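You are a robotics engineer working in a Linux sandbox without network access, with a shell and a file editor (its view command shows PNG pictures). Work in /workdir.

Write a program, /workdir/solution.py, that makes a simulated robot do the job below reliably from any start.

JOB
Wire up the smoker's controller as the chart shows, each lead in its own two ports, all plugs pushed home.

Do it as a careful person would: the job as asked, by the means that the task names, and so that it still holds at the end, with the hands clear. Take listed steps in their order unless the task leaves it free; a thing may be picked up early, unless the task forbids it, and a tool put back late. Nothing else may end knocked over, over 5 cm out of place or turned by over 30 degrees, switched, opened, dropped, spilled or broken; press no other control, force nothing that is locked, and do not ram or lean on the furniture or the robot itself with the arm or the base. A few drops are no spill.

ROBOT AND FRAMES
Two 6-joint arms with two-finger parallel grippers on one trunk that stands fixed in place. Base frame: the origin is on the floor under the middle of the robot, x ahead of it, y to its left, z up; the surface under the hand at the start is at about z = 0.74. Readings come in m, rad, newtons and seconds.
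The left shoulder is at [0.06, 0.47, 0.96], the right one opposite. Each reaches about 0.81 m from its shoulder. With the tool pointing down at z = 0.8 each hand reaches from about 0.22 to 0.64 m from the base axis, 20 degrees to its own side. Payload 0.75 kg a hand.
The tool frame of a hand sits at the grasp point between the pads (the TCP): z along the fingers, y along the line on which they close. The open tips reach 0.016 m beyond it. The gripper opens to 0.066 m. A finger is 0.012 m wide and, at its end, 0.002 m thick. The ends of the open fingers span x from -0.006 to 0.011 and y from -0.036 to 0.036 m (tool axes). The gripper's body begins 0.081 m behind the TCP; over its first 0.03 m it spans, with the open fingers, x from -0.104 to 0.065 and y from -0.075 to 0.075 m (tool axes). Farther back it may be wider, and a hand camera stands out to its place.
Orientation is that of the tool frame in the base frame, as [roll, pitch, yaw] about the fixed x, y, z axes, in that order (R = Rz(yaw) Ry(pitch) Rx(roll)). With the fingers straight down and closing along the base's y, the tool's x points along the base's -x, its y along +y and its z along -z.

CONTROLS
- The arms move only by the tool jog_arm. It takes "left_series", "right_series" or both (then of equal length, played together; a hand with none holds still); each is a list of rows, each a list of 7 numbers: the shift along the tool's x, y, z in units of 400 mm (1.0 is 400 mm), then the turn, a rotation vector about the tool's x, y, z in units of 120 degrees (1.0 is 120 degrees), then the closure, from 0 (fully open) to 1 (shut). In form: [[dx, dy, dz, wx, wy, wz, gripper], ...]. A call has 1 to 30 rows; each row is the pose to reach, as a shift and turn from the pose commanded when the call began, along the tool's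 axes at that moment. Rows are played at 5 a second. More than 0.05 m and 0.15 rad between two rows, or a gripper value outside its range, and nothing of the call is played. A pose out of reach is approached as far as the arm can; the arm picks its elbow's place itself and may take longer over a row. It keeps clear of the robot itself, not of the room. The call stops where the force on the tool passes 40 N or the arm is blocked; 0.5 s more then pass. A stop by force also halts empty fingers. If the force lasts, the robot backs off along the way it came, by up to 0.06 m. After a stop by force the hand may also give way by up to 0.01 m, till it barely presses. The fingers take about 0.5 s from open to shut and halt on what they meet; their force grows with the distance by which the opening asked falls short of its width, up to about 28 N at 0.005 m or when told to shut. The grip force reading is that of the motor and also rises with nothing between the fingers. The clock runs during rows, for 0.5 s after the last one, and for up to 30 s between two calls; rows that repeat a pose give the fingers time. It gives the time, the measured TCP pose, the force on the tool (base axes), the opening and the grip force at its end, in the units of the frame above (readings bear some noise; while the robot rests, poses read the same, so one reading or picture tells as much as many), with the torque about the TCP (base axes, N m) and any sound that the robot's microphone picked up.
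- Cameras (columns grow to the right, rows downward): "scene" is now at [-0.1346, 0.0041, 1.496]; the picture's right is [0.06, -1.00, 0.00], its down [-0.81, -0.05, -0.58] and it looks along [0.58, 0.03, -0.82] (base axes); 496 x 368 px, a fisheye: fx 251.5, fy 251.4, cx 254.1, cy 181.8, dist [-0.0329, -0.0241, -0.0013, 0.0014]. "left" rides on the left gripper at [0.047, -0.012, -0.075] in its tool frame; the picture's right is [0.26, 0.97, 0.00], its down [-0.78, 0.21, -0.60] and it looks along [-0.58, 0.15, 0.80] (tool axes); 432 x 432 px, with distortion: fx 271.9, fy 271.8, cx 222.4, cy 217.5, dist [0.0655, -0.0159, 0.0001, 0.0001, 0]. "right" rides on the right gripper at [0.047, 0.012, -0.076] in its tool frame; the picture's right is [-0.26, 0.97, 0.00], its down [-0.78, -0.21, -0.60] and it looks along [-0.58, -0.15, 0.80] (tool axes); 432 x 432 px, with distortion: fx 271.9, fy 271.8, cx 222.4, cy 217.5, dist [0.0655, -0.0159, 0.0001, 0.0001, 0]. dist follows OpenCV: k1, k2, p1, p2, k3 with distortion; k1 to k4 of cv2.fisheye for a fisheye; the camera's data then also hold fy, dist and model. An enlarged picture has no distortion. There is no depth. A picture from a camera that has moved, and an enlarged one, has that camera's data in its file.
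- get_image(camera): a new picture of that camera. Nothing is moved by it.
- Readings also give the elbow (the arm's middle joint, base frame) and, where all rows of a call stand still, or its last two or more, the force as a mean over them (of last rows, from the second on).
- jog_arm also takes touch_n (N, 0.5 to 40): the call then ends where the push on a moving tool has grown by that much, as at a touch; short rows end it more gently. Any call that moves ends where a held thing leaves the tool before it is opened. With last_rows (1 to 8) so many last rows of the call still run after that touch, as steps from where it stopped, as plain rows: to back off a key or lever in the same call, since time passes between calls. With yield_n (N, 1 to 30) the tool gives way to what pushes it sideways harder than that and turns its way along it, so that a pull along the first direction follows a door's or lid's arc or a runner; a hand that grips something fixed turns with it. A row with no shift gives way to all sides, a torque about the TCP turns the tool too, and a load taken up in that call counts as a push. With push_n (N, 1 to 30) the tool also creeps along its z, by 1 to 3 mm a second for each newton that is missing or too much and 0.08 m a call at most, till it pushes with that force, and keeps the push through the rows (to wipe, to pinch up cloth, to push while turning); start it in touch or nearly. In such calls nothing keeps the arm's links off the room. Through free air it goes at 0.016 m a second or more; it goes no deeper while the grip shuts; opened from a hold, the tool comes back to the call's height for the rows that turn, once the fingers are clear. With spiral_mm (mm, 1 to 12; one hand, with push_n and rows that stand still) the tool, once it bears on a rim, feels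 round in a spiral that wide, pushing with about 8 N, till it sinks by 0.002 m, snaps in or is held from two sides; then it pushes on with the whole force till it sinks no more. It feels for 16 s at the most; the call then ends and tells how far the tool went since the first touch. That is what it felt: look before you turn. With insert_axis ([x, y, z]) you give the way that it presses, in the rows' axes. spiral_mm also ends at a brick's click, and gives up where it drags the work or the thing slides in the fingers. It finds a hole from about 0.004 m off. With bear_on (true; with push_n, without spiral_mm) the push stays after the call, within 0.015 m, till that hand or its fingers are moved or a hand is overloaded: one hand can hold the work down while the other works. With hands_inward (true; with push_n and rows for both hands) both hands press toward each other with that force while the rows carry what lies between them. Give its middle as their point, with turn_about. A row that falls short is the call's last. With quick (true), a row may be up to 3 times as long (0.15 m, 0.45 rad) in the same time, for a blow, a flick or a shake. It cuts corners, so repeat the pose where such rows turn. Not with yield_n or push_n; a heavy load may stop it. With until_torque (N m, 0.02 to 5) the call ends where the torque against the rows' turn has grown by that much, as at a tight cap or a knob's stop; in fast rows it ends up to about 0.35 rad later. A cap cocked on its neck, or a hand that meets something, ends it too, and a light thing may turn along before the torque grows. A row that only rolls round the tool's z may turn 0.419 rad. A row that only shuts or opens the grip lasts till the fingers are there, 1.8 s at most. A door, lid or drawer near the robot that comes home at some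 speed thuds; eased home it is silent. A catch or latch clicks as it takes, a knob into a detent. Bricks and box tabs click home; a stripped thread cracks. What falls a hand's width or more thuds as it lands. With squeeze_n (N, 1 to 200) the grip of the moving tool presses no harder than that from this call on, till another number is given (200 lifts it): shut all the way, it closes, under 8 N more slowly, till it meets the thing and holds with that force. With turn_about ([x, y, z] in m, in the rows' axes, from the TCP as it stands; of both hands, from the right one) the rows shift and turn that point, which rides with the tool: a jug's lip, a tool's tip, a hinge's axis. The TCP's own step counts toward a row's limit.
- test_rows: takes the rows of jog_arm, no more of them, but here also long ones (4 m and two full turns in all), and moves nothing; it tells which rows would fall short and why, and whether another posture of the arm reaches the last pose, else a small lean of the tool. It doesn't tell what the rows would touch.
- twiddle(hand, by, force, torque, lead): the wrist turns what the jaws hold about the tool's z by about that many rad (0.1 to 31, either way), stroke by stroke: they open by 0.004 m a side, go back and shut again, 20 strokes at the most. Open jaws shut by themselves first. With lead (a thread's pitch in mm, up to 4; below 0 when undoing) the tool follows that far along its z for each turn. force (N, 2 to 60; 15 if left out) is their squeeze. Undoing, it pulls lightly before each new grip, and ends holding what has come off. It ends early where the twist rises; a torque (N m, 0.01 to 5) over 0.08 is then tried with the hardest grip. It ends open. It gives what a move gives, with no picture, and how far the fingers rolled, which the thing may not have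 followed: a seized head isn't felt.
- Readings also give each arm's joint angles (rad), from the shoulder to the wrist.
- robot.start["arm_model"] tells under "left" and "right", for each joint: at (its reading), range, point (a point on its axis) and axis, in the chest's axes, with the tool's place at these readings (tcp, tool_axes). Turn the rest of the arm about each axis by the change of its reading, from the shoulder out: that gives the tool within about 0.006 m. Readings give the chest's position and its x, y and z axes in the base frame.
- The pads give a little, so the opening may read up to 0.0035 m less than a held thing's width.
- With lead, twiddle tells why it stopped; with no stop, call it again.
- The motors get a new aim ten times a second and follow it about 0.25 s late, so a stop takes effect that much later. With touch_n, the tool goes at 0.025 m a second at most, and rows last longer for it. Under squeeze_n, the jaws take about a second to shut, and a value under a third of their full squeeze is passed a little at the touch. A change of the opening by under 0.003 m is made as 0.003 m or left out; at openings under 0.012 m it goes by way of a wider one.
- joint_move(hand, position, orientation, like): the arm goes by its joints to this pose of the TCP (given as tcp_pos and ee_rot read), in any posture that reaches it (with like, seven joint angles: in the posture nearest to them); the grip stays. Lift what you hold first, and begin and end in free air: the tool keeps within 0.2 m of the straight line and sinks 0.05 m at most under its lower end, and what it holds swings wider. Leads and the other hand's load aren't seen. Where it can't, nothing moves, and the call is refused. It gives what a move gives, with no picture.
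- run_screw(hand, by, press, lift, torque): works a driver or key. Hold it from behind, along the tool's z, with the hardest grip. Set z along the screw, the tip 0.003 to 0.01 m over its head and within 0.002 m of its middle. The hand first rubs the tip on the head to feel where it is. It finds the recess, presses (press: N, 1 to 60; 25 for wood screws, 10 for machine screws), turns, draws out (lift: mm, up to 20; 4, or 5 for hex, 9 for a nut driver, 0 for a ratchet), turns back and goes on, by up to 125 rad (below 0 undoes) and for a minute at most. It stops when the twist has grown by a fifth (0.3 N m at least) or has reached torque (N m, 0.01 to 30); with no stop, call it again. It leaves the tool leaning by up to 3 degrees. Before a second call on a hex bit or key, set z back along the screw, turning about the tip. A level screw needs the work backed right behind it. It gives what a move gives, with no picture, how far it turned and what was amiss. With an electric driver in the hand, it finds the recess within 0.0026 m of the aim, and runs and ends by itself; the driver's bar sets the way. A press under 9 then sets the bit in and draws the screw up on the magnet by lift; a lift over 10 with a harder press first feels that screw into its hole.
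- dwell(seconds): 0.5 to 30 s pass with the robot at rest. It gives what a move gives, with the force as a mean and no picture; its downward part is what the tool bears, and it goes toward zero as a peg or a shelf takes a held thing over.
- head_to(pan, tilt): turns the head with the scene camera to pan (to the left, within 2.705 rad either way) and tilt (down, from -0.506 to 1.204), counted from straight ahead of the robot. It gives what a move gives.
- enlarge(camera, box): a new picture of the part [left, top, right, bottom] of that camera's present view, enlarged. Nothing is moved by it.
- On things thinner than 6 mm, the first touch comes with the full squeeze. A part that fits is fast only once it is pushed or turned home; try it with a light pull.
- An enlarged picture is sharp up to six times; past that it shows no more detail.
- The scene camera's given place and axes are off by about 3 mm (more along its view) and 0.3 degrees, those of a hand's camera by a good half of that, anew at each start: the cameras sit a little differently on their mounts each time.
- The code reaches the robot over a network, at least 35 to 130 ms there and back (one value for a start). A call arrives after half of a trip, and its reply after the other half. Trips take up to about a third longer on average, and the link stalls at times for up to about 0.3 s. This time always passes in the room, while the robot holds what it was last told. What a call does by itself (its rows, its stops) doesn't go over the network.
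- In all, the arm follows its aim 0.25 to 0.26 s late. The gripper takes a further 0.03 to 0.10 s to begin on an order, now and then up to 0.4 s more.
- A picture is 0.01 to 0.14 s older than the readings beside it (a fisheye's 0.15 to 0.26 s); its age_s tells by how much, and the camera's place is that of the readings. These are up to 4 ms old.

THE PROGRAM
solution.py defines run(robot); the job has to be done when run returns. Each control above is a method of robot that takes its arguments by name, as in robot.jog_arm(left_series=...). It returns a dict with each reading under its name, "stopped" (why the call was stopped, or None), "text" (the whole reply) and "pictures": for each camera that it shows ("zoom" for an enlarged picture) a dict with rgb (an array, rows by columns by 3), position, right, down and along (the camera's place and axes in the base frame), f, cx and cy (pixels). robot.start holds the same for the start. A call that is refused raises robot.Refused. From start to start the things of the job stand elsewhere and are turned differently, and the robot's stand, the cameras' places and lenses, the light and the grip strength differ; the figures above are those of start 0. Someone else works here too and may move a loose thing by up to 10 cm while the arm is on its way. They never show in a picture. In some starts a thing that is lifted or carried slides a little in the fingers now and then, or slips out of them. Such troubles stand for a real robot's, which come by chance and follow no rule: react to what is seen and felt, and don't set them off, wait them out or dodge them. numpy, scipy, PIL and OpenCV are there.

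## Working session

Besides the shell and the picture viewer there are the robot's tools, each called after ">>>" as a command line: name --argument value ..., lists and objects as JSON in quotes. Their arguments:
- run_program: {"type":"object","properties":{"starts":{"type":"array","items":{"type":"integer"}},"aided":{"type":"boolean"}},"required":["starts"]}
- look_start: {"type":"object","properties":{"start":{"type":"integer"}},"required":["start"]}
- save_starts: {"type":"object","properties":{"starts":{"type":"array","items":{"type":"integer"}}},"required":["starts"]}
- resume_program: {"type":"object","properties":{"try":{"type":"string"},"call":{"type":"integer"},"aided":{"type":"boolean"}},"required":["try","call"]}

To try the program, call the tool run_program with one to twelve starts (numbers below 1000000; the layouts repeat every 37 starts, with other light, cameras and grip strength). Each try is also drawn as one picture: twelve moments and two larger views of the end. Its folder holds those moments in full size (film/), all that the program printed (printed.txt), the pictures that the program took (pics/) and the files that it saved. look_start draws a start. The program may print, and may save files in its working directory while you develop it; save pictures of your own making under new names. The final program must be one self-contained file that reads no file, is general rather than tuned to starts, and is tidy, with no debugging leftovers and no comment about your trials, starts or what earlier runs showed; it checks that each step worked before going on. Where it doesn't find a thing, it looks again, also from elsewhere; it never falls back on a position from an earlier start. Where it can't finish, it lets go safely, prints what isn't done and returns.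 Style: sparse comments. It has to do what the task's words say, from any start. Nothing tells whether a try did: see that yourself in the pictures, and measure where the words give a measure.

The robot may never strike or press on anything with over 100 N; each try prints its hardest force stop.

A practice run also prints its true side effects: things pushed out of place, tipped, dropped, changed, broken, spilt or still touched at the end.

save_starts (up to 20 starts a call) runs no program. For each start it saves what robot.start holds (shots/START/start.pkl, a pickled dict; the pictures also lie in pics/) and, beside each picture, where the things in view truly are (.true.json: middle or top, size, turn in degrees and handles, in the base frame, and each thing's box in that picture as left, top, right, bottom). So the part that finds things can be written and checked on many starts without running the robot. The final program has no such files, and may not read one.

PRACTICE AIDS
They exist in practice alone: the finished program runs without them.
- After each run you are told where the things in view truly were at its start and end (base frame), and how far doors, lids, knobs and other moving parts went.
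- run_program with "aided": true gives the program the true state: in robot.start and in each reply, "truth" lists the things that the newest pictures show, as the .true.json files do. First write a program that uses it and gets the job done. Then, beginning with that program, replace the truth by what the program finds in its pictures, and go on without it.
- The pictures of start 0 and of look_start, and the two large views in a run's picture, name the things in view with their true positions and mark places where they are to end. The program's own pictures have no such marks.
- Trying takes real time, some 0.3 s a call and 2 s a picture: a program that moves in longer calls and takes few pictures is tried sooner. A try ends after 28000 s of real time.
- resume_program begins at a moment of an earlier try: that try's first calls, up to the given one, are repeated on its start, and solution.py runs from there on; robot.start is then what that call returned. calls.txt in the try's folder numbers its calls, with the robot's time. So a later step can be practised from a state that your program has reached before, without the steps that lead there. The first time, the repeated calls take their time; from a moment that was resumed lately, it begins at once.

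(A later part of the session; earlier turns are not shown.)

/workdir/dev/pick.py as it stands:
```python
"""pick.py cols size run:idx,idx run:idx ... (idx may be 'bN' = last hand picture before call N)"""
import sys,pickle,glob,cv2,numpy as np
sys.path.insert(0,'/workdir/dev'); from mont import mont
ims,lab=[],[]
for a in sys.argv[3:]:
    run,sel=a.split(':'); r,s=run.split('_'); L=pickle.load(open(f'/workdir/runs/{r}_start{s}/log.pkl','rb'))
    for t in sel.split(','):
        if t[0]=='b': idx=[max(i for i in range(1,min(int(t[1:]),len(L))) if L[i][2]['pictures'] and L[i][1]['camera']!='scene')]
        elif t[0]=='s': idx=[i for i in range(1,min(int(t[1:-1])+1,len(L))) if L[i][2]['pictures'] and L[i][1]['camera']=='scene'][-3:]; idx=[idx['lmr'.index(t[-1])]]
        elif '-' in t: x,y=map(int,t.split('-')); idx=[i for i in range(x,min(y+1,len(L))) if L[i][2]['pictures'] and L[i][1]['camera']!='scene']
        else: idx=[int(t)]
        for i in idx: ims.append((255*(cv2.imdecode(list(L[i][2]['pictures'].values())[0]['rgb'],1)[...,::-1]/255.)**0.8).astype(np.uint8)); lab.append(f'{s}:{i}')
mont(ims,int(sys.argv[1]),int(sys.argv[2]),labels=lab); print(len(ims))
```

```bash
cd /workdir; python3 dev/pick.py 6 300 021_1:s272m,s272r,286-317,s324m,s324r,337-353,s359r,374-400,s404r,406-420,s426r; grep -v '^$' runs/021_start1/printed.txt | sed -n "/MOVE 272/,/MOVE 447/p" | grep -v 'sight\|options\|survey\|MARK' | cut -c1-120
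```

```text
30
MOVE 272 right yellow [ 0.3885 -0.113 ] port 3 [ 24. -15.  0.  0.] 1 
 down [24. 0.] 0.034 [ 0.0221 -0.0511 -0.4584] [1.5 2.3 5.3]
 in hand 1 0.6 [ 3.6 0.5 10.4] [ 0.5 24.4] 0.0136
 bring 0.13 0.5 26
 in hand 1 0.7438 [ 3.3 0.5 10.8] [ 0.2 24.5] 0.0136
 ring 0.9664 [ 1.6324 0.1357 -1.0625]
 ring 0.9156 [-0.0013 0.3843 -0.0121]
 in hand 1 0.7438 [ 3.5 0.5 10.6] [ 0.3 23.9] 0.0136
 dab [0. 0.] [ 1.2546 1.7251 -0.7166]
  push 7 [ 1.4 1.8 13.1] [ 4.  1.3 13.1] 
 dab [0. 0.] [-0.7 3.8 -0.5]
 ring 0.8994 [ 0.2954 0.1577 -0.1682]
 in hand 1 0.7312 [ 3.4 0.5 10.7] [ 0.2 24. ] 0.0136
 dab [0. 0.] [ 0.2432 0.6291 -1.9885]
  push 7 [-1.4 0.2 6.1] [5.1 0.8 9.6] 
  push 11 [-1.5 0.3 3.5] [ 3.3 -2. 19.4] 
  push 15 [-1.857  0.3081 1.5015] [ 1.5 -3.9 26.4] 
 in hand 1 0.675 [ 3.5 0.5 10.4] [ 0.2 25.4] 0.0136
  push 12 [-1.0261 0.115  1.5908] [ 1.9 0.6 21. ] 
  push 16 [-1.0508 0.1215 0.659 ] [ 1.7 -2.9 27.2] 
  push 20 [-1.4697 -0.1068 0.0313] [ 1.1 -4.3 29.4] snap
 stands 0.8875 [-0.8 0.4 2.9]
 seated True [-0.8 0.4 2.9] [ 0.0127 -0.0005 -0.9999]
inspect 11:0.84/-0.3 10:0.68/-0.1 8:0.87/-0.2 4:0.65/-0.5 5:0.78/-0.3 3:0.70/2.3
MOVE 324 right yellow [ 0.5062 -0.2027] port 3 [40. 0. 0. 0.] 1 UNPLUG
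 stands 0.8562 [0.1 0.7 3.7]
 stands 0.875 [0.1 0.6 3.2]
 stands 0.8875 [-0.1 0.6 3.7]
 pull 8 [1.3 0.4 4.8] [ -3.2 -1.4 -12.1] 0.0136 
 pull 12 [ 9.5 6.4 32.2] [ 1.8 1.9 -7.8] 0.0139 pop
 in hand 1 0.7312 [ 4.1 0.4 11.1] [-0.5 36.6] 0.0139
 in hand 1 0.7188 [ 4.1 0.4 11.1] [-0.5 36.6] 0.0139
 ring 0.9619 [ 1.9886 0.2425 -1.0335]
 ring 0.9273 [ 0.438  0.3326 -0.5461]
 in hand 1 0.6875 [ 4.1 0.4 11.1] [-0.5 36.7] 0.0139
 dab [0. 0.] [-0.1562 -0.4115 -1.2037]
  push 7 [-2.5 -0.2 7.3] [1.3 0.5 7.4] 
  push 11 [-2.6 -0.4 3.5] [ 2.2 1.4 17.2] 
  push 15 [-2.8 -0.1 -0.5] [ 5.2 1. 18.1] snap
 stands 0.675 [-1.4 0.1 4.3]
 seated True [-1.4 0.1 4.3] [ 0.0007 0.0059 -1.  ]
inspect 11:0.84/-0.3 10:0.68/-0.2 8:0.87/-0.2 4:0.47/-0.6 5:0.78/-0.3 3:0.59/-1.7
MOVE 359 right yellow [ 0.5062 -0.2027] port 3 [40. 0. 0. 0.] 1 UNPLUG
 stands 0.7562 [-0.1731 0.4873 0.773 ]
 stands 0.7688 [-0.2362 0.5332 0.7791]
 stands 0.7625 [-0.3307 0.4153 0.5787]
 pull 8 [0.4934 0.1274 1.1256] [ 1.8  2.6 -13.1] 0.0146 
 pull 12 [ 0.7 -0.6 3.2] [ -0.1  1.3 -20.7] 0.0139 
 pull 16 [10.8 6.5 36.7] [ 1.4 0.3 -6.4] 0.0136 pop
 in hand 7 0.6813 [ 6.2 0.3 12. ] [-1.3 33.8] 0.0139
 in hand 1 0.6813 [ 6.2 0.3 11.9] [-1.3 33.2] 0.0139
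 ring 0.7122 [ 22.  -1.3 -13.2]
 ring 0.9487 [ 1.9642 0.5222 -0.9038]
 ring 0.9103 [-0.0102 0.3814 0.2043]
 in hand 1 0.7063 [ 6.2 0.3 11.9] [-0.8 32.5] 0.0139
 dab [0. 0.] [ 0.62  0.2786 -0.7096]
  push 7 [ 1.1 0.6 13.1] [ 0.4 -2.5 14.5] 
 dab [-0.5 0. ] [-0.029 -0.1205 -1.2969]
  push 7 [ 0.8 0.5 12.4] [-0.5 0.1 15.1] 
  push 11 [-2. -0.5 3.8] [ 2.8 -0.4 12.3] 
  push 15 [-2.3 -0.4 -1.4] [ 7.1 -0.2 18.4] snap
 stands 0.6125 [-1.3 -0.5 6.4]
 seated True [-1.3 -0.5 6.4] [ 0.0063 0.0109 -0.9999]
inspect 11:0.84/-0.2 10:0.69/-0.2 8:0.86/-0.2 4:0.47/-0.7 5:0.78/-0.3 3:0.62/-0.9
MOVE 404 right yellow [ 0.5062 -0.2027] port 3 [40. 0. 0. 0.] 1 UNPLUG
 stands 0.7688 [-0.3044 0.512  0.8903]
 stands 0.7688 [-0.3273 0.3542 0.6739]
 stands 0.7188 [-0.4463 0.4716 0.6588]
 pull 8 [0.0813 0.2968 1.9328] [-2.2 0.1 -7.7] 0.0153 
 pull 12 [1.6 0.9 8.9] [ -4.8 -1.2 -14.6] 0.0153 
 pull 16 [ 4.5 5.2 25.7] [ -2.2  2.5 -10.8] 0.0024 
Trying again: the yellow plug has slipped out.
inspect 11:0.83/-0.3 10:0.69/-0.3 8:0.87/-0.2 4:0.50/-0.7 5:0.79/-0.3
MOVE 426 left yellow [ 0.5197 -0.0252] port 8 [ 40. -20. -20. 40.] 1 UNPLUG
 stands 0.7812 [-1.8892 0.6294 1.5804]
 stands 0.7625 [-1.6048 0.6073 1.5714]
 stands 0.7312 [-1.2117 0.4016 1.1286]
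 pull 8 [-0.0849 -0.4935 1.9283] [ 1.9 -3.5 -14.2] 0.0136 
 pull 12 [ 0.1 -0.6 2.4] [ -0.3 -2.3 -19.1] 0.0136 
 pull 16 [ 3.5 -2.4 8.3] [ 7.6 -12.5 -21.5] 0.0136 
Trying again: the left arm stopped in row 4 (left hand): the arm was blocked; the commanded pose is now the measured one
The yellow plug has come out of its port.
inspect 11:0.83/-0.3 10:0.68/-0.2 8:0.00/0.0 4:0.52/-0.7 5:0.79/-0.3
MOVE 447 right orange [ 0.3805 -0.421 ] port 6 [ 40.  0. 20. -40.] 1 
```

View /workdir/pics/m.png

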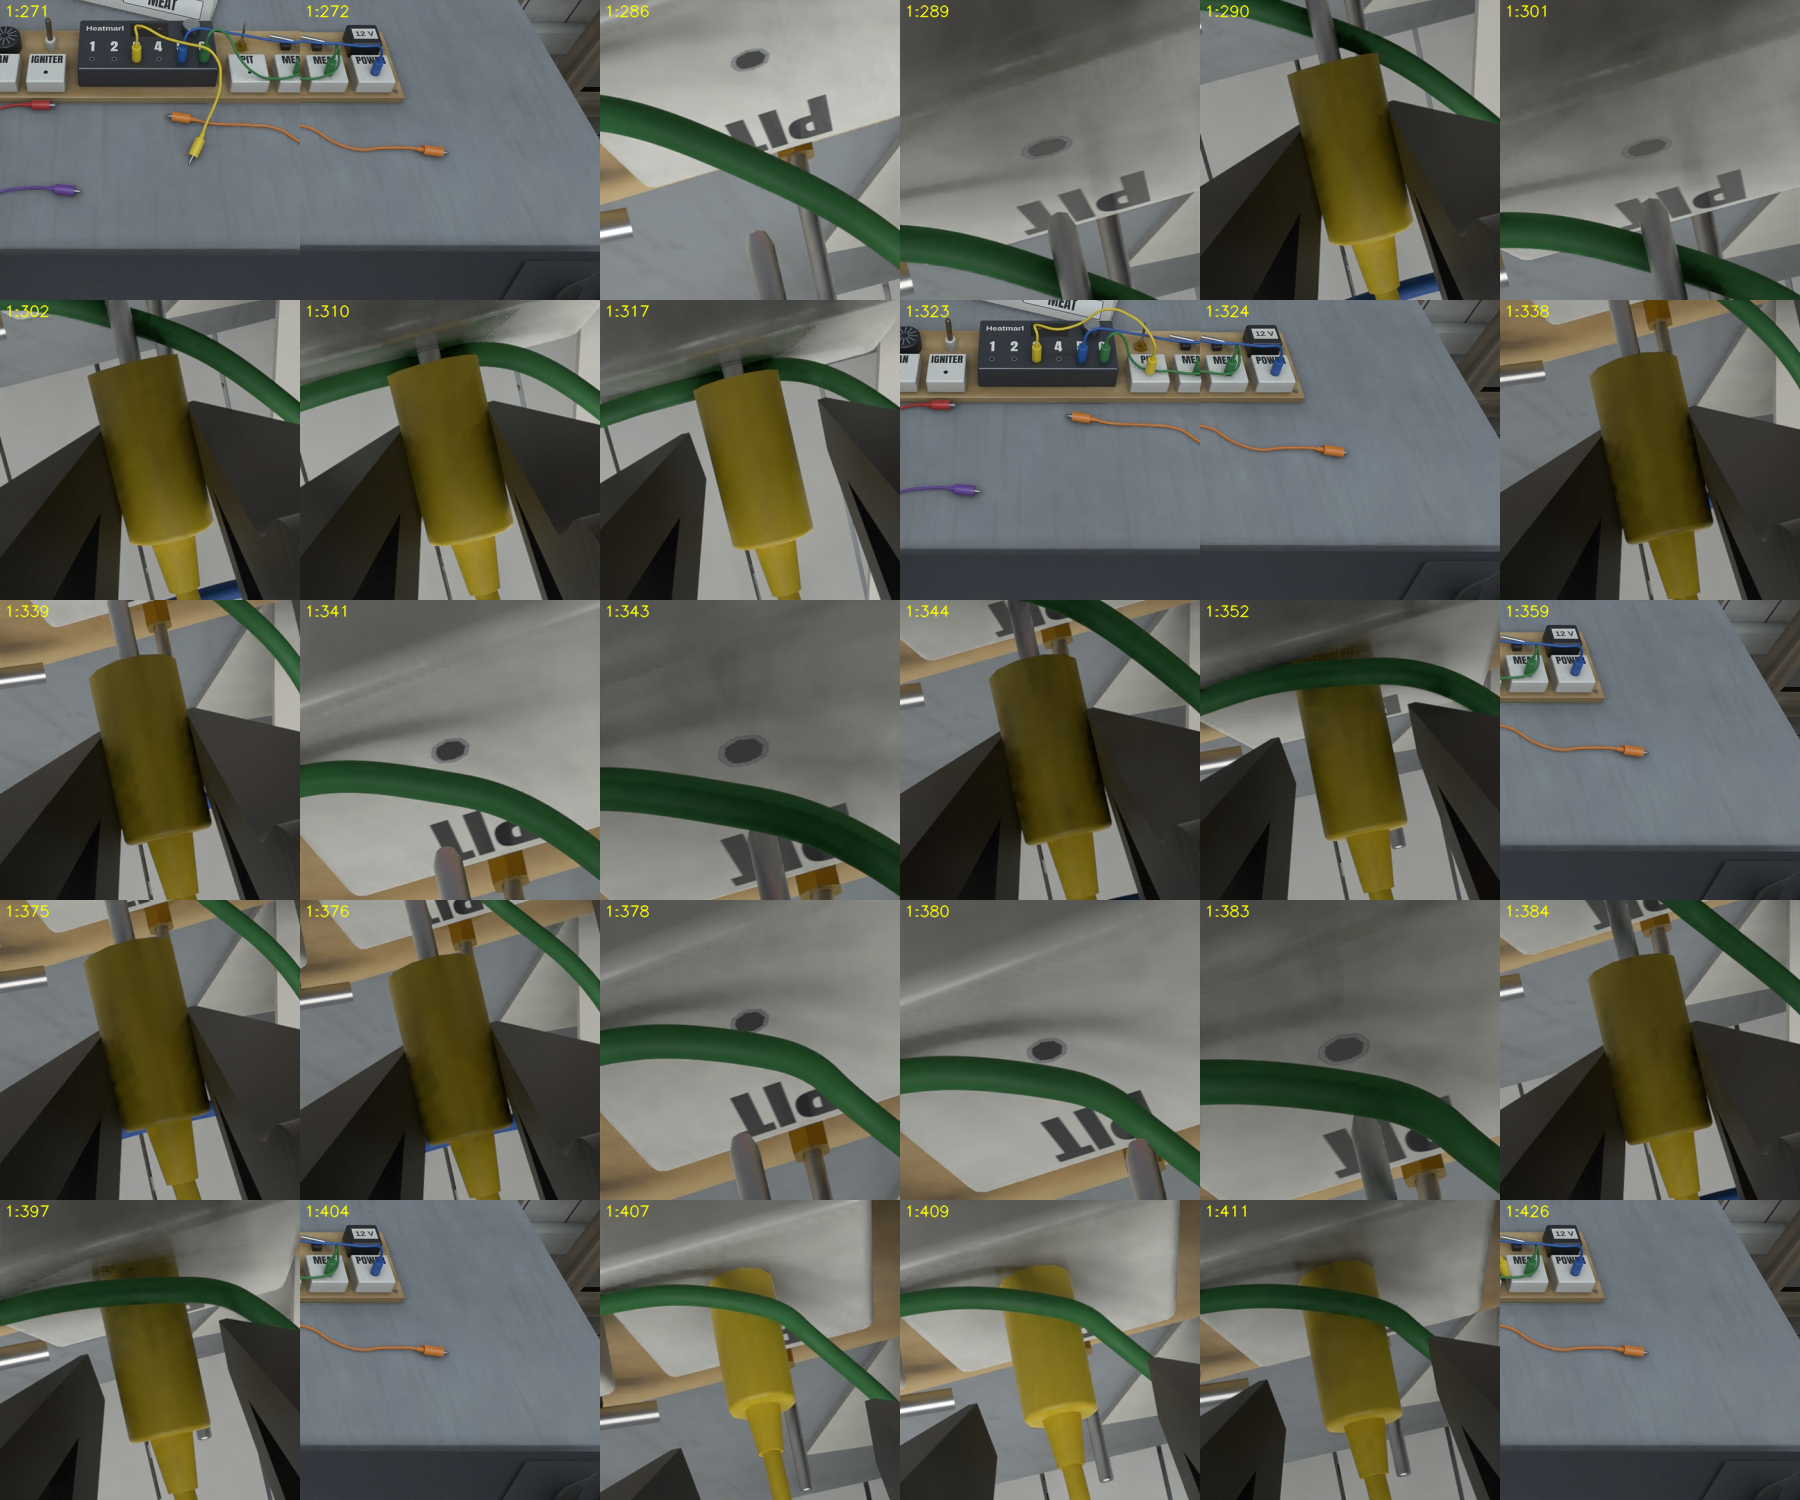

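```bash
cd /workdir; wc -l src/*.py dev/*.py; cat src/07_arm.py
```

```text
   154 src/01_geom.py
    93 src/02_view.py
    85 src/03_board.py
   122 src/04_locate.py
   171 src/05_plugs.py
    62 src/06_chart.py
   193 src/07_arm.py
   293 src/08_plan.py
   630 src/09_job.py
   121 dev/arm.py
    59 dev/ba.py
   121 dev/base.py
    25 dev/e1.py
    43 dev/e2.py
    28 dev/e3.py
    57 dev/e4.py
    17 dev/e5.py
    11 dev/e6.py
     8 dev/ed.py
    23 dev/ev.py
    36 dev/harvest.py
    14 dev/ih.py
   102 dev/kin.py
    33 dev/load.py
    18 dev/main.py
    53 dev/mock.py
    22 dev/mont.py
    21 dev/p2.py
    13 dev/pick.py
    12 dev/plot.py
    26 dev/ports.py
    18 dev/pushes.py
    49 dev/rec.py
    14 dev/rows.py
    13 dev/show.py
    27 dev/su.py
     8 dev/t.py
    12 dev/t2.py
     6 dev/tl.py
    45 dev/virt.py
   106 dev/vis.py
    26 dev/x1.py
    72 dev/x2.py
    99 dev/x3.py
    39 dev/x4.py
  3200 total

# Driving the soft arms

BAND = np.array([0.003, 0.02, 0.007, 0.002, 0.003, 0.002])  # rad of command that friction takes up
STIFFNESS = np.array([200.0, 170, 300, 50, 95, 20])
FIX_DOUBT = np.r_[[0.05] * 6, 0.006, 0.006, 0.002, 0.002, 0.002, 0.003, [0.004] * 3]
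SPAN = 0.066


class Arm:
    """Joint vectors are as the motors read them; poses are true ones, through the learned fix."""

    def __init__(self, robot, hand):
        self.robot, self.hand = robot, hand
        self.fix, self.sightings = np.zeros(15), []  # joint offsets, base shift, camera mount
        self.read(robot.start)
        self.order, self.centre = fk(hand, self.q), np.zeros(6)
        self.closure = 0.0
        self.lens = View(robot.start['pictures'][hand])
        self.white = white_point(self.lens.rgb)
        self.mount = inv(fk(hand, self.q)) @ self.lens.given

    def sharpen(self, q, T):
        weight = np.repeat([1e4, 1e3], 3)
        J = jacobian(self.hand, q) * weight[:, None]
        return q + np.linalg.solve(J.T @ J + np.eye(6) * 400 ** 2, J.T @ (twist(fk(self.hand, q), T) * weight))

    def read(self, reply):
        get = {key: reply.get(f'{self.hand}_{key}') for key in ('joint angles', 'ee_rot', 'tcp_pos', 'gripper_width')}
        T = pose(Rotation.from_euler('xyz', get['ee_rot']).as_matrix(), get['tcp_pos'])
        self.q = self.sharpen(np.delete(np.array(get['joint angles'], float), 2), T)
        self.width = get['gripper_width']
        self.reply = reply

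    def tool(self, q, fix=None):
        fix = self.fix if fix is None else fix
        return shifted(fk(self.hand, q + fix[:6]), fix[6:9])

    def camera(self, q, fix=None):
        return self.tool(q, fix) @ self.mount @ nudge((self.fix if fix is None else fix)[9:])

    @property
    def T(self):
        return self.tool(self.q)

    def solve(self, T, margin=0.04):
        found = ik(self.hand, shifted(T, -self.fix[6:9]))
        if found:
            q = wrap(found[0] - self.fix[:6])
            if (q > Q_LOW + margin).all() and (q < Q_HIGH - margin).all() and q[4] > 2 * margin:
                return q
        return None

    def reach(self, T):
        q = self.solve(T, 0.01)
        if q is None:
            raise Trouble(f'the {self.hand} arm does not reach there')
        return q

    def look(self, pts=None, pad=0):
        """A picture from this hand, enlarged round the given points."""
        if pts is None:
            view = View(self.robot.get_image(camera=self.hand)['pictures'][self.hand])
        else:
            self.lens.T = self.camera(self.q)
            view = View(self.robot.enlarge(camera=self.hand, box=self.lens.box(pts, pad))['pictures']['zoom'])
        view.q = self.sharpen(self.q, view.given @ inv(self.mount))
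        view.T, view.white = self.camera(view.q), self.white
        free = np.ones(view.rgb.shape[:2], np.uint8)
        for corners in finger_corners(self.width):
            uv = np.clip(view.project(apply(self.tool(view.q), corners)), -9999, 9999)
            cv2.fillConvexPoly(free, cv2.convexHull(np.int32(uv)), 0)
        view.free = cv2.erode(free, np.ones((7, 7), np.uint8))
        return view

    def learn(self, view, covariance):
        wobble = np.diag(np.repeat([0.0006, 0.002], 3) ** 2)
        self.sightings.append((view.q, view.T, np.linalg.cholesky(np.linalg.inv(covariance + wobble)).T))

        def misfit(fix):
            errors = [(inv(T) @ self.camera(q, fix), W) for q, T, W in self.sightings]
            return np.r_[np.ravel([W @ np.r_[D[:3, 3], rotv(D[:3, :3])] for D, W in errors]), fix / FIX_DOUBT]

        sol = least_squares(misfit, self.fix, x_scale=FIX_DOUBT, loss='soft_l1', f_scale=2, max_nfev=12)
        self.fix = sol.x
        return norm(sol.fun[-21:-15])

    def ordered(self):
        found = ik(self.hand, self.order)
        return min(found, key=lambda q: np.abs(q - self.q).sum()) if found else self.q + self.centre

    def play(self, aims, step=0.04, hold=0):
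        """Send joint aims as rows."""
        rows, last = [], self.ordered()
        for aim in aims:
            poses = [fk(self.hand, last + (aim - last) * t) for t in np.linspace(0, 1, 7)]
            rates = np.array([twist(a, b) for a, b in zip(poses, poses[1:])]) * 6
            n = int(max(norm(rates[:, :3], axis=1).max() / step, norm(rates[:, 3:], axis=1).max() / 0.135,
                        np.abs(aim - last).max() / 0.25)) + 1
            rows += [fk(self.hand, last + (aim - last) * k / n) for k in range(1, n + 1)]
            last = aim
        rows += [rows[-1] if rows else self.order] * hold
        self.heard = ''
        for i in range(0, len(rows), 30):
            steps = [inv(self.order) @ T for T in rows[i:i + 30]]
            series = [[*map(float, np.r_[D[:3, 3] / 0.4, rotv(D[:3, :3]) / rad(120), self.closure])] for D in steps]
            try:
                reply = self.robot.jog_arm(**{self.hand + '_series': series})
            except self.robot.Refused as refusal:
                raise Trouble(f'the {self.hand} arm refused to move: {refusal}')
            self.read(reply)
            self.heard += str(reply.get('heard') or '')
            self.order = rows[i:i + 30][-1]
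            if reply['stopped']:
                self.order, self.centre = fk(self.hand, self.q), np.zeros(6)
                raise Trouble(f"the {self.hand} arm {reply['stopped']}")

    def follow(self, path, step=0.04, free=True, hold=0):
        """Go along joint waypoints, leading each joint by its friction."""
        last, aims = self.q, []
        lead = np.clip((self.ordered() - self.q - self.centre) / BAND, -1, 1)
        for q in path:
            moving = np.abs(q - last) > 0.0006
            lead = np.where(moving, np.sign(q - last), lead)
            if not aims and len(path) > 1:
                aims.append(last + self.centre + BAND * lead)
            aims.append(q + self.centre + BAND * lead)
            before, last = last, q
        self.play(aims, step, hold)
        if free:
            slack = self.ordered() - self.q
            slid = (self.q - before) * lead > 0.002
            self.centre += 0.7 * slid * (slack - BAND * lead - self.centre)
            self.centre = np.clip(self.centre, slack - BAND, slack + BAND)

    def straight(self, goal, step=0.02):
        start = self.T
        e = twist(start, goal)
        n = int(max(norm(e[:3]) / step, norm(e[3:]) / 0.12)) + 1
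        path = [self.reach(pose(rotm(e[3:] * k / n) @ start[:3, :3], start[:3, 3] + e[:3] * k / n)) for k in range(1, n + 1)]
        if n > 1 and np.abs(np.diff(path, axis=0)).max() > 1:
            raise Trouble(f'the {self.hand} wrist would have to swing round')
        return path

    def aimed(self, q, point, place):
        """The joints that bring a point of the tool to a place, the wrist staying as it is."""
        q = q.copy()
        for _ in range(3):
            at = apply(self.tool(q), point)
            J = np.array([apply(self.tool(q + d), point) - at for d in np.eye(6)[:3] * 1e-4]).T / 1e-4
            q[:3] += np.linalg.solve(J.T @ J + np.eye(3) * 0.001, J.T @ (place - at))
            q[2] = np.clip(q[2], 0.6, 2.9)
        return q

    def sweep(self, start, point, route, goal):
        """Waypoints that take a point of the tool along a route of (place, share of the wrist's turn)."""
        path = [start]
        stations = [(apply(self.tool(start), point), 0), *route, (apply(self.tool(goal), point), 1)]
        for (a, s), (b, t) in zip(stations, stations[1:]):
            n = int(max(norm(b - a) / 0.028, (t - s) * np.abs(goal - start)[3:].sum() / 0.15)) + 1
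            for k in np.arange(1, n + 1) / n:
                wrist = start[3:] + (goal - start)[3:] * (s + (t - s) * k)
                path.append(self.aimed(np.r_[path[-1][:3], wrist], point, a + (b - a) * k))
        return path[1:-1] + [goal]

    def slide(self, way):
        """Waypoints that shift the tool, turning it only where its reach leaves no choice."""
        try:
            return self.straight(shifted(self.T, way))
        except Trouble:
            return self.sweep(self.q, np.zeros(3), [], self.aimed(self.q, np.zeros(3), self.T[:3, 3] + way))

    def line(self, goal, step=0.02, free=True):
        self.follow(self.straight(goal, step), step * 1.3, free)

    def settle(self, goal, tolerance=0.001, tries=3):
        for _ in range(tries):
            if norm(twist(self.T, goal)[:3]) > tolerance:
                self.line(goal)

    def press(self, goal, point, force):
        """Aim beyond a pose by as much as gives this force at a point of the tool."""
        lever = self.T[:3, :3] @ point
        give = jacobian(self.hand, self.q).T @ np.r_[force, np.cross(lever, force)] / STIFFNESS
        self.play([self.reach(goal) + self.centre + give + BAND * np.clip(give / 0.002, -1, 1)], 0.01, 2)

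    def relax(self):
        self.play([self.q + self.centre], 0.02, 1)

    def fingers(self, width, rows=3):
        self.closure = float(np.clip(1 - width / SPAN, 0, 1))
        self.play([], hold=rows)
```

```bash
cd /workdir; cat src/08_plan.py
```

```text
# Keeping clear of things

PINCH = np.array([0.002, 0.0, 0.0105])  # where the plug's axis passes between the pads, in tool axes
CART = np.array([[-1, -1, 0], [0.185, 1, 0.84]])
ARCHES = np.array([[-0.03, -0.33, 0], [0.1, 0.33, 0.91]])
FIXED = np.array([[[x0, y0, 0], [x1, y1, top]] for x0, x1, y0, y1, top in BOXES + [
    UNIT, BASE, (0.045, 0.11, 0.125, 0.345, 0.83), (0.045, 0.11, -0.345, -0.125, 0.83),
    (0.052, 0.095, -0.095, -0.05, 0.825), (0.14, 1, -0.5, 0.5, 1.1)]])


def block_points(x0, x1, y0, y1, z0, z1):
    ticks = [np.linspace(a, b, int((b - a) / 0.014) + 2) for a, b in ((x0, x1), (y0, y1), (z0, z1))]
    pts = np.stack(np.meshgrid(*ticks), -1).reshape(-1, 3)
    return pts[((pts == pts.min(0)) | (pts == pts.max(0))).any(1)]


def finger_points(width):
    tips, roots = finger_corners(width).reshape(2, 2, 4, 3).transpose(1, 0, 2, 3)
    tips, roots = (np.concatenate([a, (a[:, :2] + a[:, 2:]) / 2], 1) for a in (tips, roots))
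    return np.concatenate([(tips + (roots - tips) * t).reshape(-1, 3) for t in np.linspace(0, 1.3, 13) ** 1.3 / 1.4])


def palm_points(hand):
    y = -0.012 * SIDE[hand]
    return np.vstack([block_points(-0.025, 0.025, -0.075, 0.075, -0.11, -0.081),
                      block_points(0.034, 0.062, y - 0.016, y + 0.016, -0.11, -0.076),
                      block_points(-0.087, -0.05, -0.022, 0.022, -0.11, -0.081),
                      block_points(-0.104, -0.09, -0.022, 0.022, -0.12, -0.1),
                      block_points(-0.03, 0.03, -0.032, 0.032, -0.22, -0.12)])


PALM = {hand: palm_points(hand) for hand in SIDE}


def gap(pts, blocks):
    blocks = np.reshape(blocks, (-1, 1, 2, 3))
    return norm(np.maximum(np.maximum(blocks[:, :, 0] - pts, pts - blocks[:, :, 1]), 0), axis=2).min()


def gap_to_rod(pts, a, b):
    t = np.clip((pts - a) @ (b - a) / ((b - a) @ (b - a)), 0, 1)
    return norm(pts - a - t[:, None] * (b - a), axis=1).min()


def leaning(azimuth, tilt, camera_up):
    """A tool that points down and, by the tilt, toward the azimuth."""
    z = heading(azimuth) * np.sin(tilt) - UP * np.cos(tilt)
    x = heading(azimuth) * np.cos(tilt) + UP * np.sin(tilt)
    return frame(z, x if camera_up else -x, np.zeros(3))


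def placed(T, point, at):
    """The same turn of the tool, with one of its points at a given place."""
    return pose(T[:3, :3], at - T[:3, :3] @ point)


def grip_pose(plug, tilt, yaw=0.0, flip=1):
    """The fingers lean over the cable and point toward the pin; flipped, the other way round."""
    axis = flip * rz(yaw) @ plug.axis
    down = unit(axis * axis[2] - UP)
    return placed(frame(axis * np.sin(tilt) + down * np.cos(tilt), axis, np.zeros(3)), PINCH, plug.centre - plug.axis * 0.002)


def gripped(colour, tilt, flip=1):
    axis = flip * np.array([np.cos(tilt), 0, np.sin(tilt)])
    return Plug(colour, PINCH + axis * 0.002, axis)


def upright(held, azimuth, face):
    """The tool pose that stands the held plug, pin down, with its face at a given place."""
    R = frame(-UP, heading(azimuth), np.zeros(3)) @ inv(frame(held.axis, UP, np.zeros(3)))
    return placed(R, held.face, face)


class Room:
    def __init__(self, board):
        self.board, self.seated = board, {}

    def clearance(self, hand, T, width):
        """The gaps of the hand's body and of its fingers to the fixed things and seated plugs."""
        gaps = []
        for pts in (apply(T, PALM[hand]), apply(T, finger_points(width))):
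            local = self.board.local(pts)
            plugs = [gap_to_rod(local, PORTS[i], PORTS[i] + UP * (BODY - 0.003)) - RADIUS for i in self.seated]
            gaps.append(min(gap(local, FIXED), gap(pts, CART), *plugs))
        return min(gaps[0], apply(T, PALM[hand])[:, 2].min() - TABLE), gaps[1]

    def margin(self, arm, q, width, arches=False):
        T = arm.tool(q)
        least = min(*self.clearance(arm.hand, T, width), T[2, 3] - TABLE - 0.016)
        if arches and self.seated:
            least = min(least, gap(self.board.local(apply(T, np.vstack([PALM[arm.hand], finger_points(width)]))), ARCHES))
        return least

    def passable(self, arm, path, width, least, arches=False):
        least = min(least, *(0.8 * self.margin(arm, q, width, arches) for q in (path[0], path[-1])))
        return all(self.margin(arm, qa + (qb - qa) * t, width, arches) >= least for qa, qb in zip(path, path[1:])
                   for t in np.linspace(0, 1, int(np.abs(qb - qa).max() / 0.1) + 2)[1:])

    def travel(self, arm, goal, least=0.02):
        """Move by the joints, over the top of things where the direct way is too close."""
        for arches in (True, False):
            for lift in (0, 0.15, 0.3, 0.5, 0.7):
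                back = np.array([0, lift, 0, 0, 0, 0])
                path = [arm.q, arm.q - back, goal - back, goal] if lift else [arm.q, goal]
                if self.passable(arm, path, arm.width, least, arches) and (not arches or self.passable(arm, path, arm.width, least)):
                    return arm.follow(path[1:])
        raise Trouble(f'the {arm.hand} arm finds no free way')


# Choosing what to do next

TILTS = rad([40, 32, 24])
YAWS = rad([0, 15, -15, 30, -30, 45, -45])
AZIMUTHS = rad(np.arange(-60, 61, 10))
LAYS = np.pi + rad(np.arange(-70, 71, 10))
SPRING = 0.213  # how far from its port a lead lets its free plug lie
RELEASE = 0.024
NEVER = 50.0

Grip = namedtuple('Grip', 'cost arm plug tilt yaw flip opening')
Move = namedtuple('Move', 'cost grip port azimuth lay')


def ramp(value, fine, bad):
    return max(0.0, (value - fine) / (bad - fine)) ** 2


def cheapest(options):
    return min((option for option in options if option and option.cost < NEVER), key=lambda option: option.cost, default=None)


def price(option):
    return option.cost if option else NEVER


def strain(arm, T):
    q = arm.solve(T, 0.07)
    if q is None or q[2] < 0.6:
        return NEVER
    return ramp(q[2], 1.0, 0.65) + ramp(q[4], 0.42, 0.22) + ramp(np.minimum(q - Q_LOW, Q_HIGH - q).min(), 0.3, 0.1)


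class Planner:
    """Weighs the ways to take a plug and to seat it, for the room as it is now."""

    def __init__(self, job):
        self.job, self.room, self.arms, self.ports = job, job.room, list(job.arms.values()), job.board.ports
        self.known = {}

    def crowding(self, arm, T, width, spare=0.0):
        body, fingers = self.room.clearance(arm.hand, T, width)
        if body - spare < 0.004 or fingers < 0.0002:
            return NEVER
        return ramp(body - spare, 0.02, 0.008) + ramp(fingers, 0.006, 0.002)

    def clutter(self, plug, yaw, opening, reach):
        """How much the other leads lie in the way of the fingertips."""
        pts = np.vstack([pts for colour, pts in self.job.strands.items() if colour != plug.colour] + [np.ones(3) * 9])
        ahead, aside = ((pts - plug.centre) @ rz(bearing(plug.axis) + yaw))[:, :2].T
        off = np.hypot(np.maximum(np.abs(ahead + 0.003) - 0.009, 0), np.maximum(np.abs(aside) - opening / 2 - 0.003, 0))
        return ramp(off.min(), reach, 0)

    def grip(self, arm, plug, tilt, flip=1, foreseen=False, spare=0.004):
        best = Grip(NEVER, arm, plug, tilt, 0.0, flip, 0.0)
        for yaw in YAWS[:5] if foreseen else YAWS:
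            T = grip_pose(plug, tilt, yaw, flip)
            base = (yaw / rad(24)) ** 2 + self.job.setbacks(arm, plug, tilt, yaw)
            if base < best.cost:
                base += strain(arm, T) + strain(arm, shifted(T, UP * 0.08))
            if base < best.cost and np.abs(arm.solve(T) - arm.solve(shifted(T, UP * 0.08))).max() > 1:
                continue
            for room, risk in ((0.0095, 0), (0.004, 0.6))[:1 if foreseen else 2]:
                opening = 2 * (RADIUS / np.cos(yaw) + 0.005 * abs(np.tan(yaw)) + room)
                if base + risk < best.cost:
                    clutter = 2 * self.clutter(plug, yaw, opening, 0.03) if foreseen else 3 * self.clutter(plug, yaw, opening, 0.007)
                    cost = base + risk + clutter + self.crowding(arm, T, opening, spare)
                    best = min(best, Grip(cost, arm, plug, tilt, yaw, flip, opening), key=price)
        return best

    def stance(self, arm, held, port, azimuth):
        T = upright(held, azimuth, self.ports[port])
        cost = strain(arm, T) + strain(arm, shifted(T, [-0.03, 0, 0.05])) + 0.5 * azimuth ** 2
        return cost + self.crowding(arm, T, RELEASE) if cost < NEVER else NEVER

    def stances(self, arm, tilt, port):
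        key = arm.hand, tilt, port
            costs = [self.stance(arm, gripped(None, tilt), port, azimuth) for azimuth in AZIMUTHS]
            self.known[key] = np.array(costs) + ramp(tilt, rad(40), rad(24))

    def second(self, plug, port, foreseen=False):
        """The best way to bring the free plug of a lead that has one end in."""
        moves = []
        for arm, tilt in product(self.arms, TILTS):
            costs = self.stances(arm, tilt, port)
            if costs.min() < price(cheapest(moves)):
                grip = self.grip(arm, plug, tilt, 1, foreseen)
                moves.append(Move(grip.cost + costs.min(), grip, port, AZIMUTHS[costs.argmin()], None))
        return cheapest(moves)

    def laid_out(self, colour, port, lay, reach=SPRING):
        return Plug(colour, (self.ports[port] + heading(lay) * reach) * [1, 1, 0] + UP * LYING, heading(lay))

    def outlook(self, colour, port, other):
        """The cost of the second end, for each direction in which the free plug may be laid."""
        if (colour, port) not in self.known:
            costs = [min(price(self.second(self.laid_out(colour, port, lay), other, True)), 14) for lay in LAYS]
            costs = np.convolve(np.pad(costs, 1, constant_values=14), [0.25, 0.5, 0.25], 'valid')
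            self.known[colour, port] = costs + [ramp(abs(lay - np.pi), rad(40), rad(60)) for lay in LAYS]
        return self.known[colour, port]

    def first(self, grip):
        """The best port for this grip, and the way to lay the lead's other end."""
        colour, moves = grip.plug.colour, []
        apart = np.abs(wrap(LAYS[None, :] - AZIMUTHS[:, None] - np.pi))
        draped = np.where(apart < rad(25), NEVER, np.clip((rad(60) - apart) / rad(22), 0, None) ** 2)
        for port, other in (self.job.wiring[colour], self.job.wiring[colour][::-1]):
            stances = self.stances(grip.arm, grip.tilt, port)
            if grip.cost + stances.min() < NEVER:
                costs = stances[:, None] + draped + self.outlook(colour, port, other) + self.job.refusals(grip.arm, port)
                i, j = np.unravel_index(costs.argmin(), costs.shape)
                moves.append(Move(grip.cost + costs[i, j], grip, port, AZIMUTHS[i], LAYS[j]))
        return cheapest(moves)

    def fresh(self, arm, colour):
        """The cost of a lead that lies well for this arm."""
        return price(cheapest(self.first(Grip(0, arm, gripped(colour, tilt), tilt, 0, 1, 0)) for tilt in TILTS))

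    def good_places(self, colour):
        """Ways for a plug of this lead to lie, each with the cost of what is left to do from there."""
        if colour not in self.known:
            places, front, ports = [], self.ports[0, 0], self.job.open_ports(colour)
            if len(ports) == 1:
                port = sum(self.job.wiring[colour]) - ports[0]
                tried = [plug for plug in self.job.shifts if plug.colour == colour]
                for lay, cost in zip(LAYS, self.outlook(colour, port, ports[0])):
                    plug = self.laid_out(colour, port, lay, SPRING + 0.012 + 0.008 * min(len(tried), 2))
                    places.append((cost + sum(plug.axis @ other.axis > 0.96 for other in tried), plug))
            for taker in self.arms if len(ports) == 2 else ():
                cost = self.fresh(taker, colour)
                for x, y, turn in product((0.11, 0.15, 0.19), np.arange(-0.3, 0.31, 0.05), rad([70, 90, 110, -70, -90, -110])):
                    plug = Plug(colour, [front - x, y, LYING], heading(turn))
                    tail = plug.centre - plug.axis * 0.33
                    if cost < NEVER and abs(tail[0] - front + 0.15) < 0.06 and abs(tail[1]) < 0.45:
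                        places.append((cost + strain(taker, grip_pose(plug, TILTS[0])) + 3 * self.clutter(plug, 0, 0.034, 0.025), plug))
            self.known[colour] = sorted(places, key=lambda place: place[0])
        return self.known[colour]

    def resting_place(self, arm, held, flip):
        """Where this arm should lay the held plug; gives the cost and the tool's pose."""
        best = NEVER, None
        for cost, plug in self.good_places(held.colour):
            T = placed(grip_pose(plug, np.arcsin(flip * held.axis[2]), 0, flip), held.centre, plug.centre)
            if cost < best[0]:
                cost += strain(arm, T) + strain(arm, shifted(T, UP * 0.05))
            if cost < best[0]:
                best = min(best, (cost + self.crowding(arm, T, 0.03, 0.004), T), key=lambda place: place[0])
        return best

    def shift(self, plug):
        """The best way to lay a plug anew, with whatever grip it allows."""
        moves = []
        for arm, tilt, flip in product(self.arms, rad([20, 0, 40, -20, -35]), (1, -1)):
            grip = self.grip(arm, plug, tilt, flip)
            extra = 3 + ramp(tilt, 0, rad(-35)) + 0.3 * (flip < 0)
            if grip.cost + extra < price(cheapest(moves)):
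                cost = self.resting_place(arm, gripped(plug.colour, tilt, flip), flip)[0]
                moves.append(Move(grip.cost + extra + cost, grip, None, None, None))
        return cheapest(moves)

    def next_step(self, plugs, ports):
        """The best move with one of these plugs of a lead, whose open ports are given."""
        if len(ports) == 1:
            moves = [self.second(plug, ports[0]) for plug in plugs]
        else:
            moves = [self.first(self.grip(arm, plug, tilt)) for arm, plug, tilt in product(self.arms, plugs, TILTS)]
        if price(cheapest(moves)) > 3.3:
            moves += [self.shift(plug) for plug in plugs]
        return cheapest(moves)

    def retake(self, port, anew):
        """The best way to take a seated plug, to push it in again or to lay its lead anew."""
        colour, moves = self.room.seated.pop(port), []
        for arm, tilt in product(self.arms, TILTS):
            costs = self.stances(arm, tilt, port)
            plug, azimuth = Plug(colour, self.ports[port] + UP * BODY / 2, -UP), AZIMUTHS[costs.argmin()]
            grip = Grip(costs.min() + self.job.setbacks(arm, plug, tilt, azimuth), arm, plug, tilt, azimuth, 1, RELEASE)
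            moves.append(self.first(grip) if anew else Move(grip.cost, grip, port, grip.yaw, None))
        self.room.seated[port] = colour
        return cheapest(moves)
```

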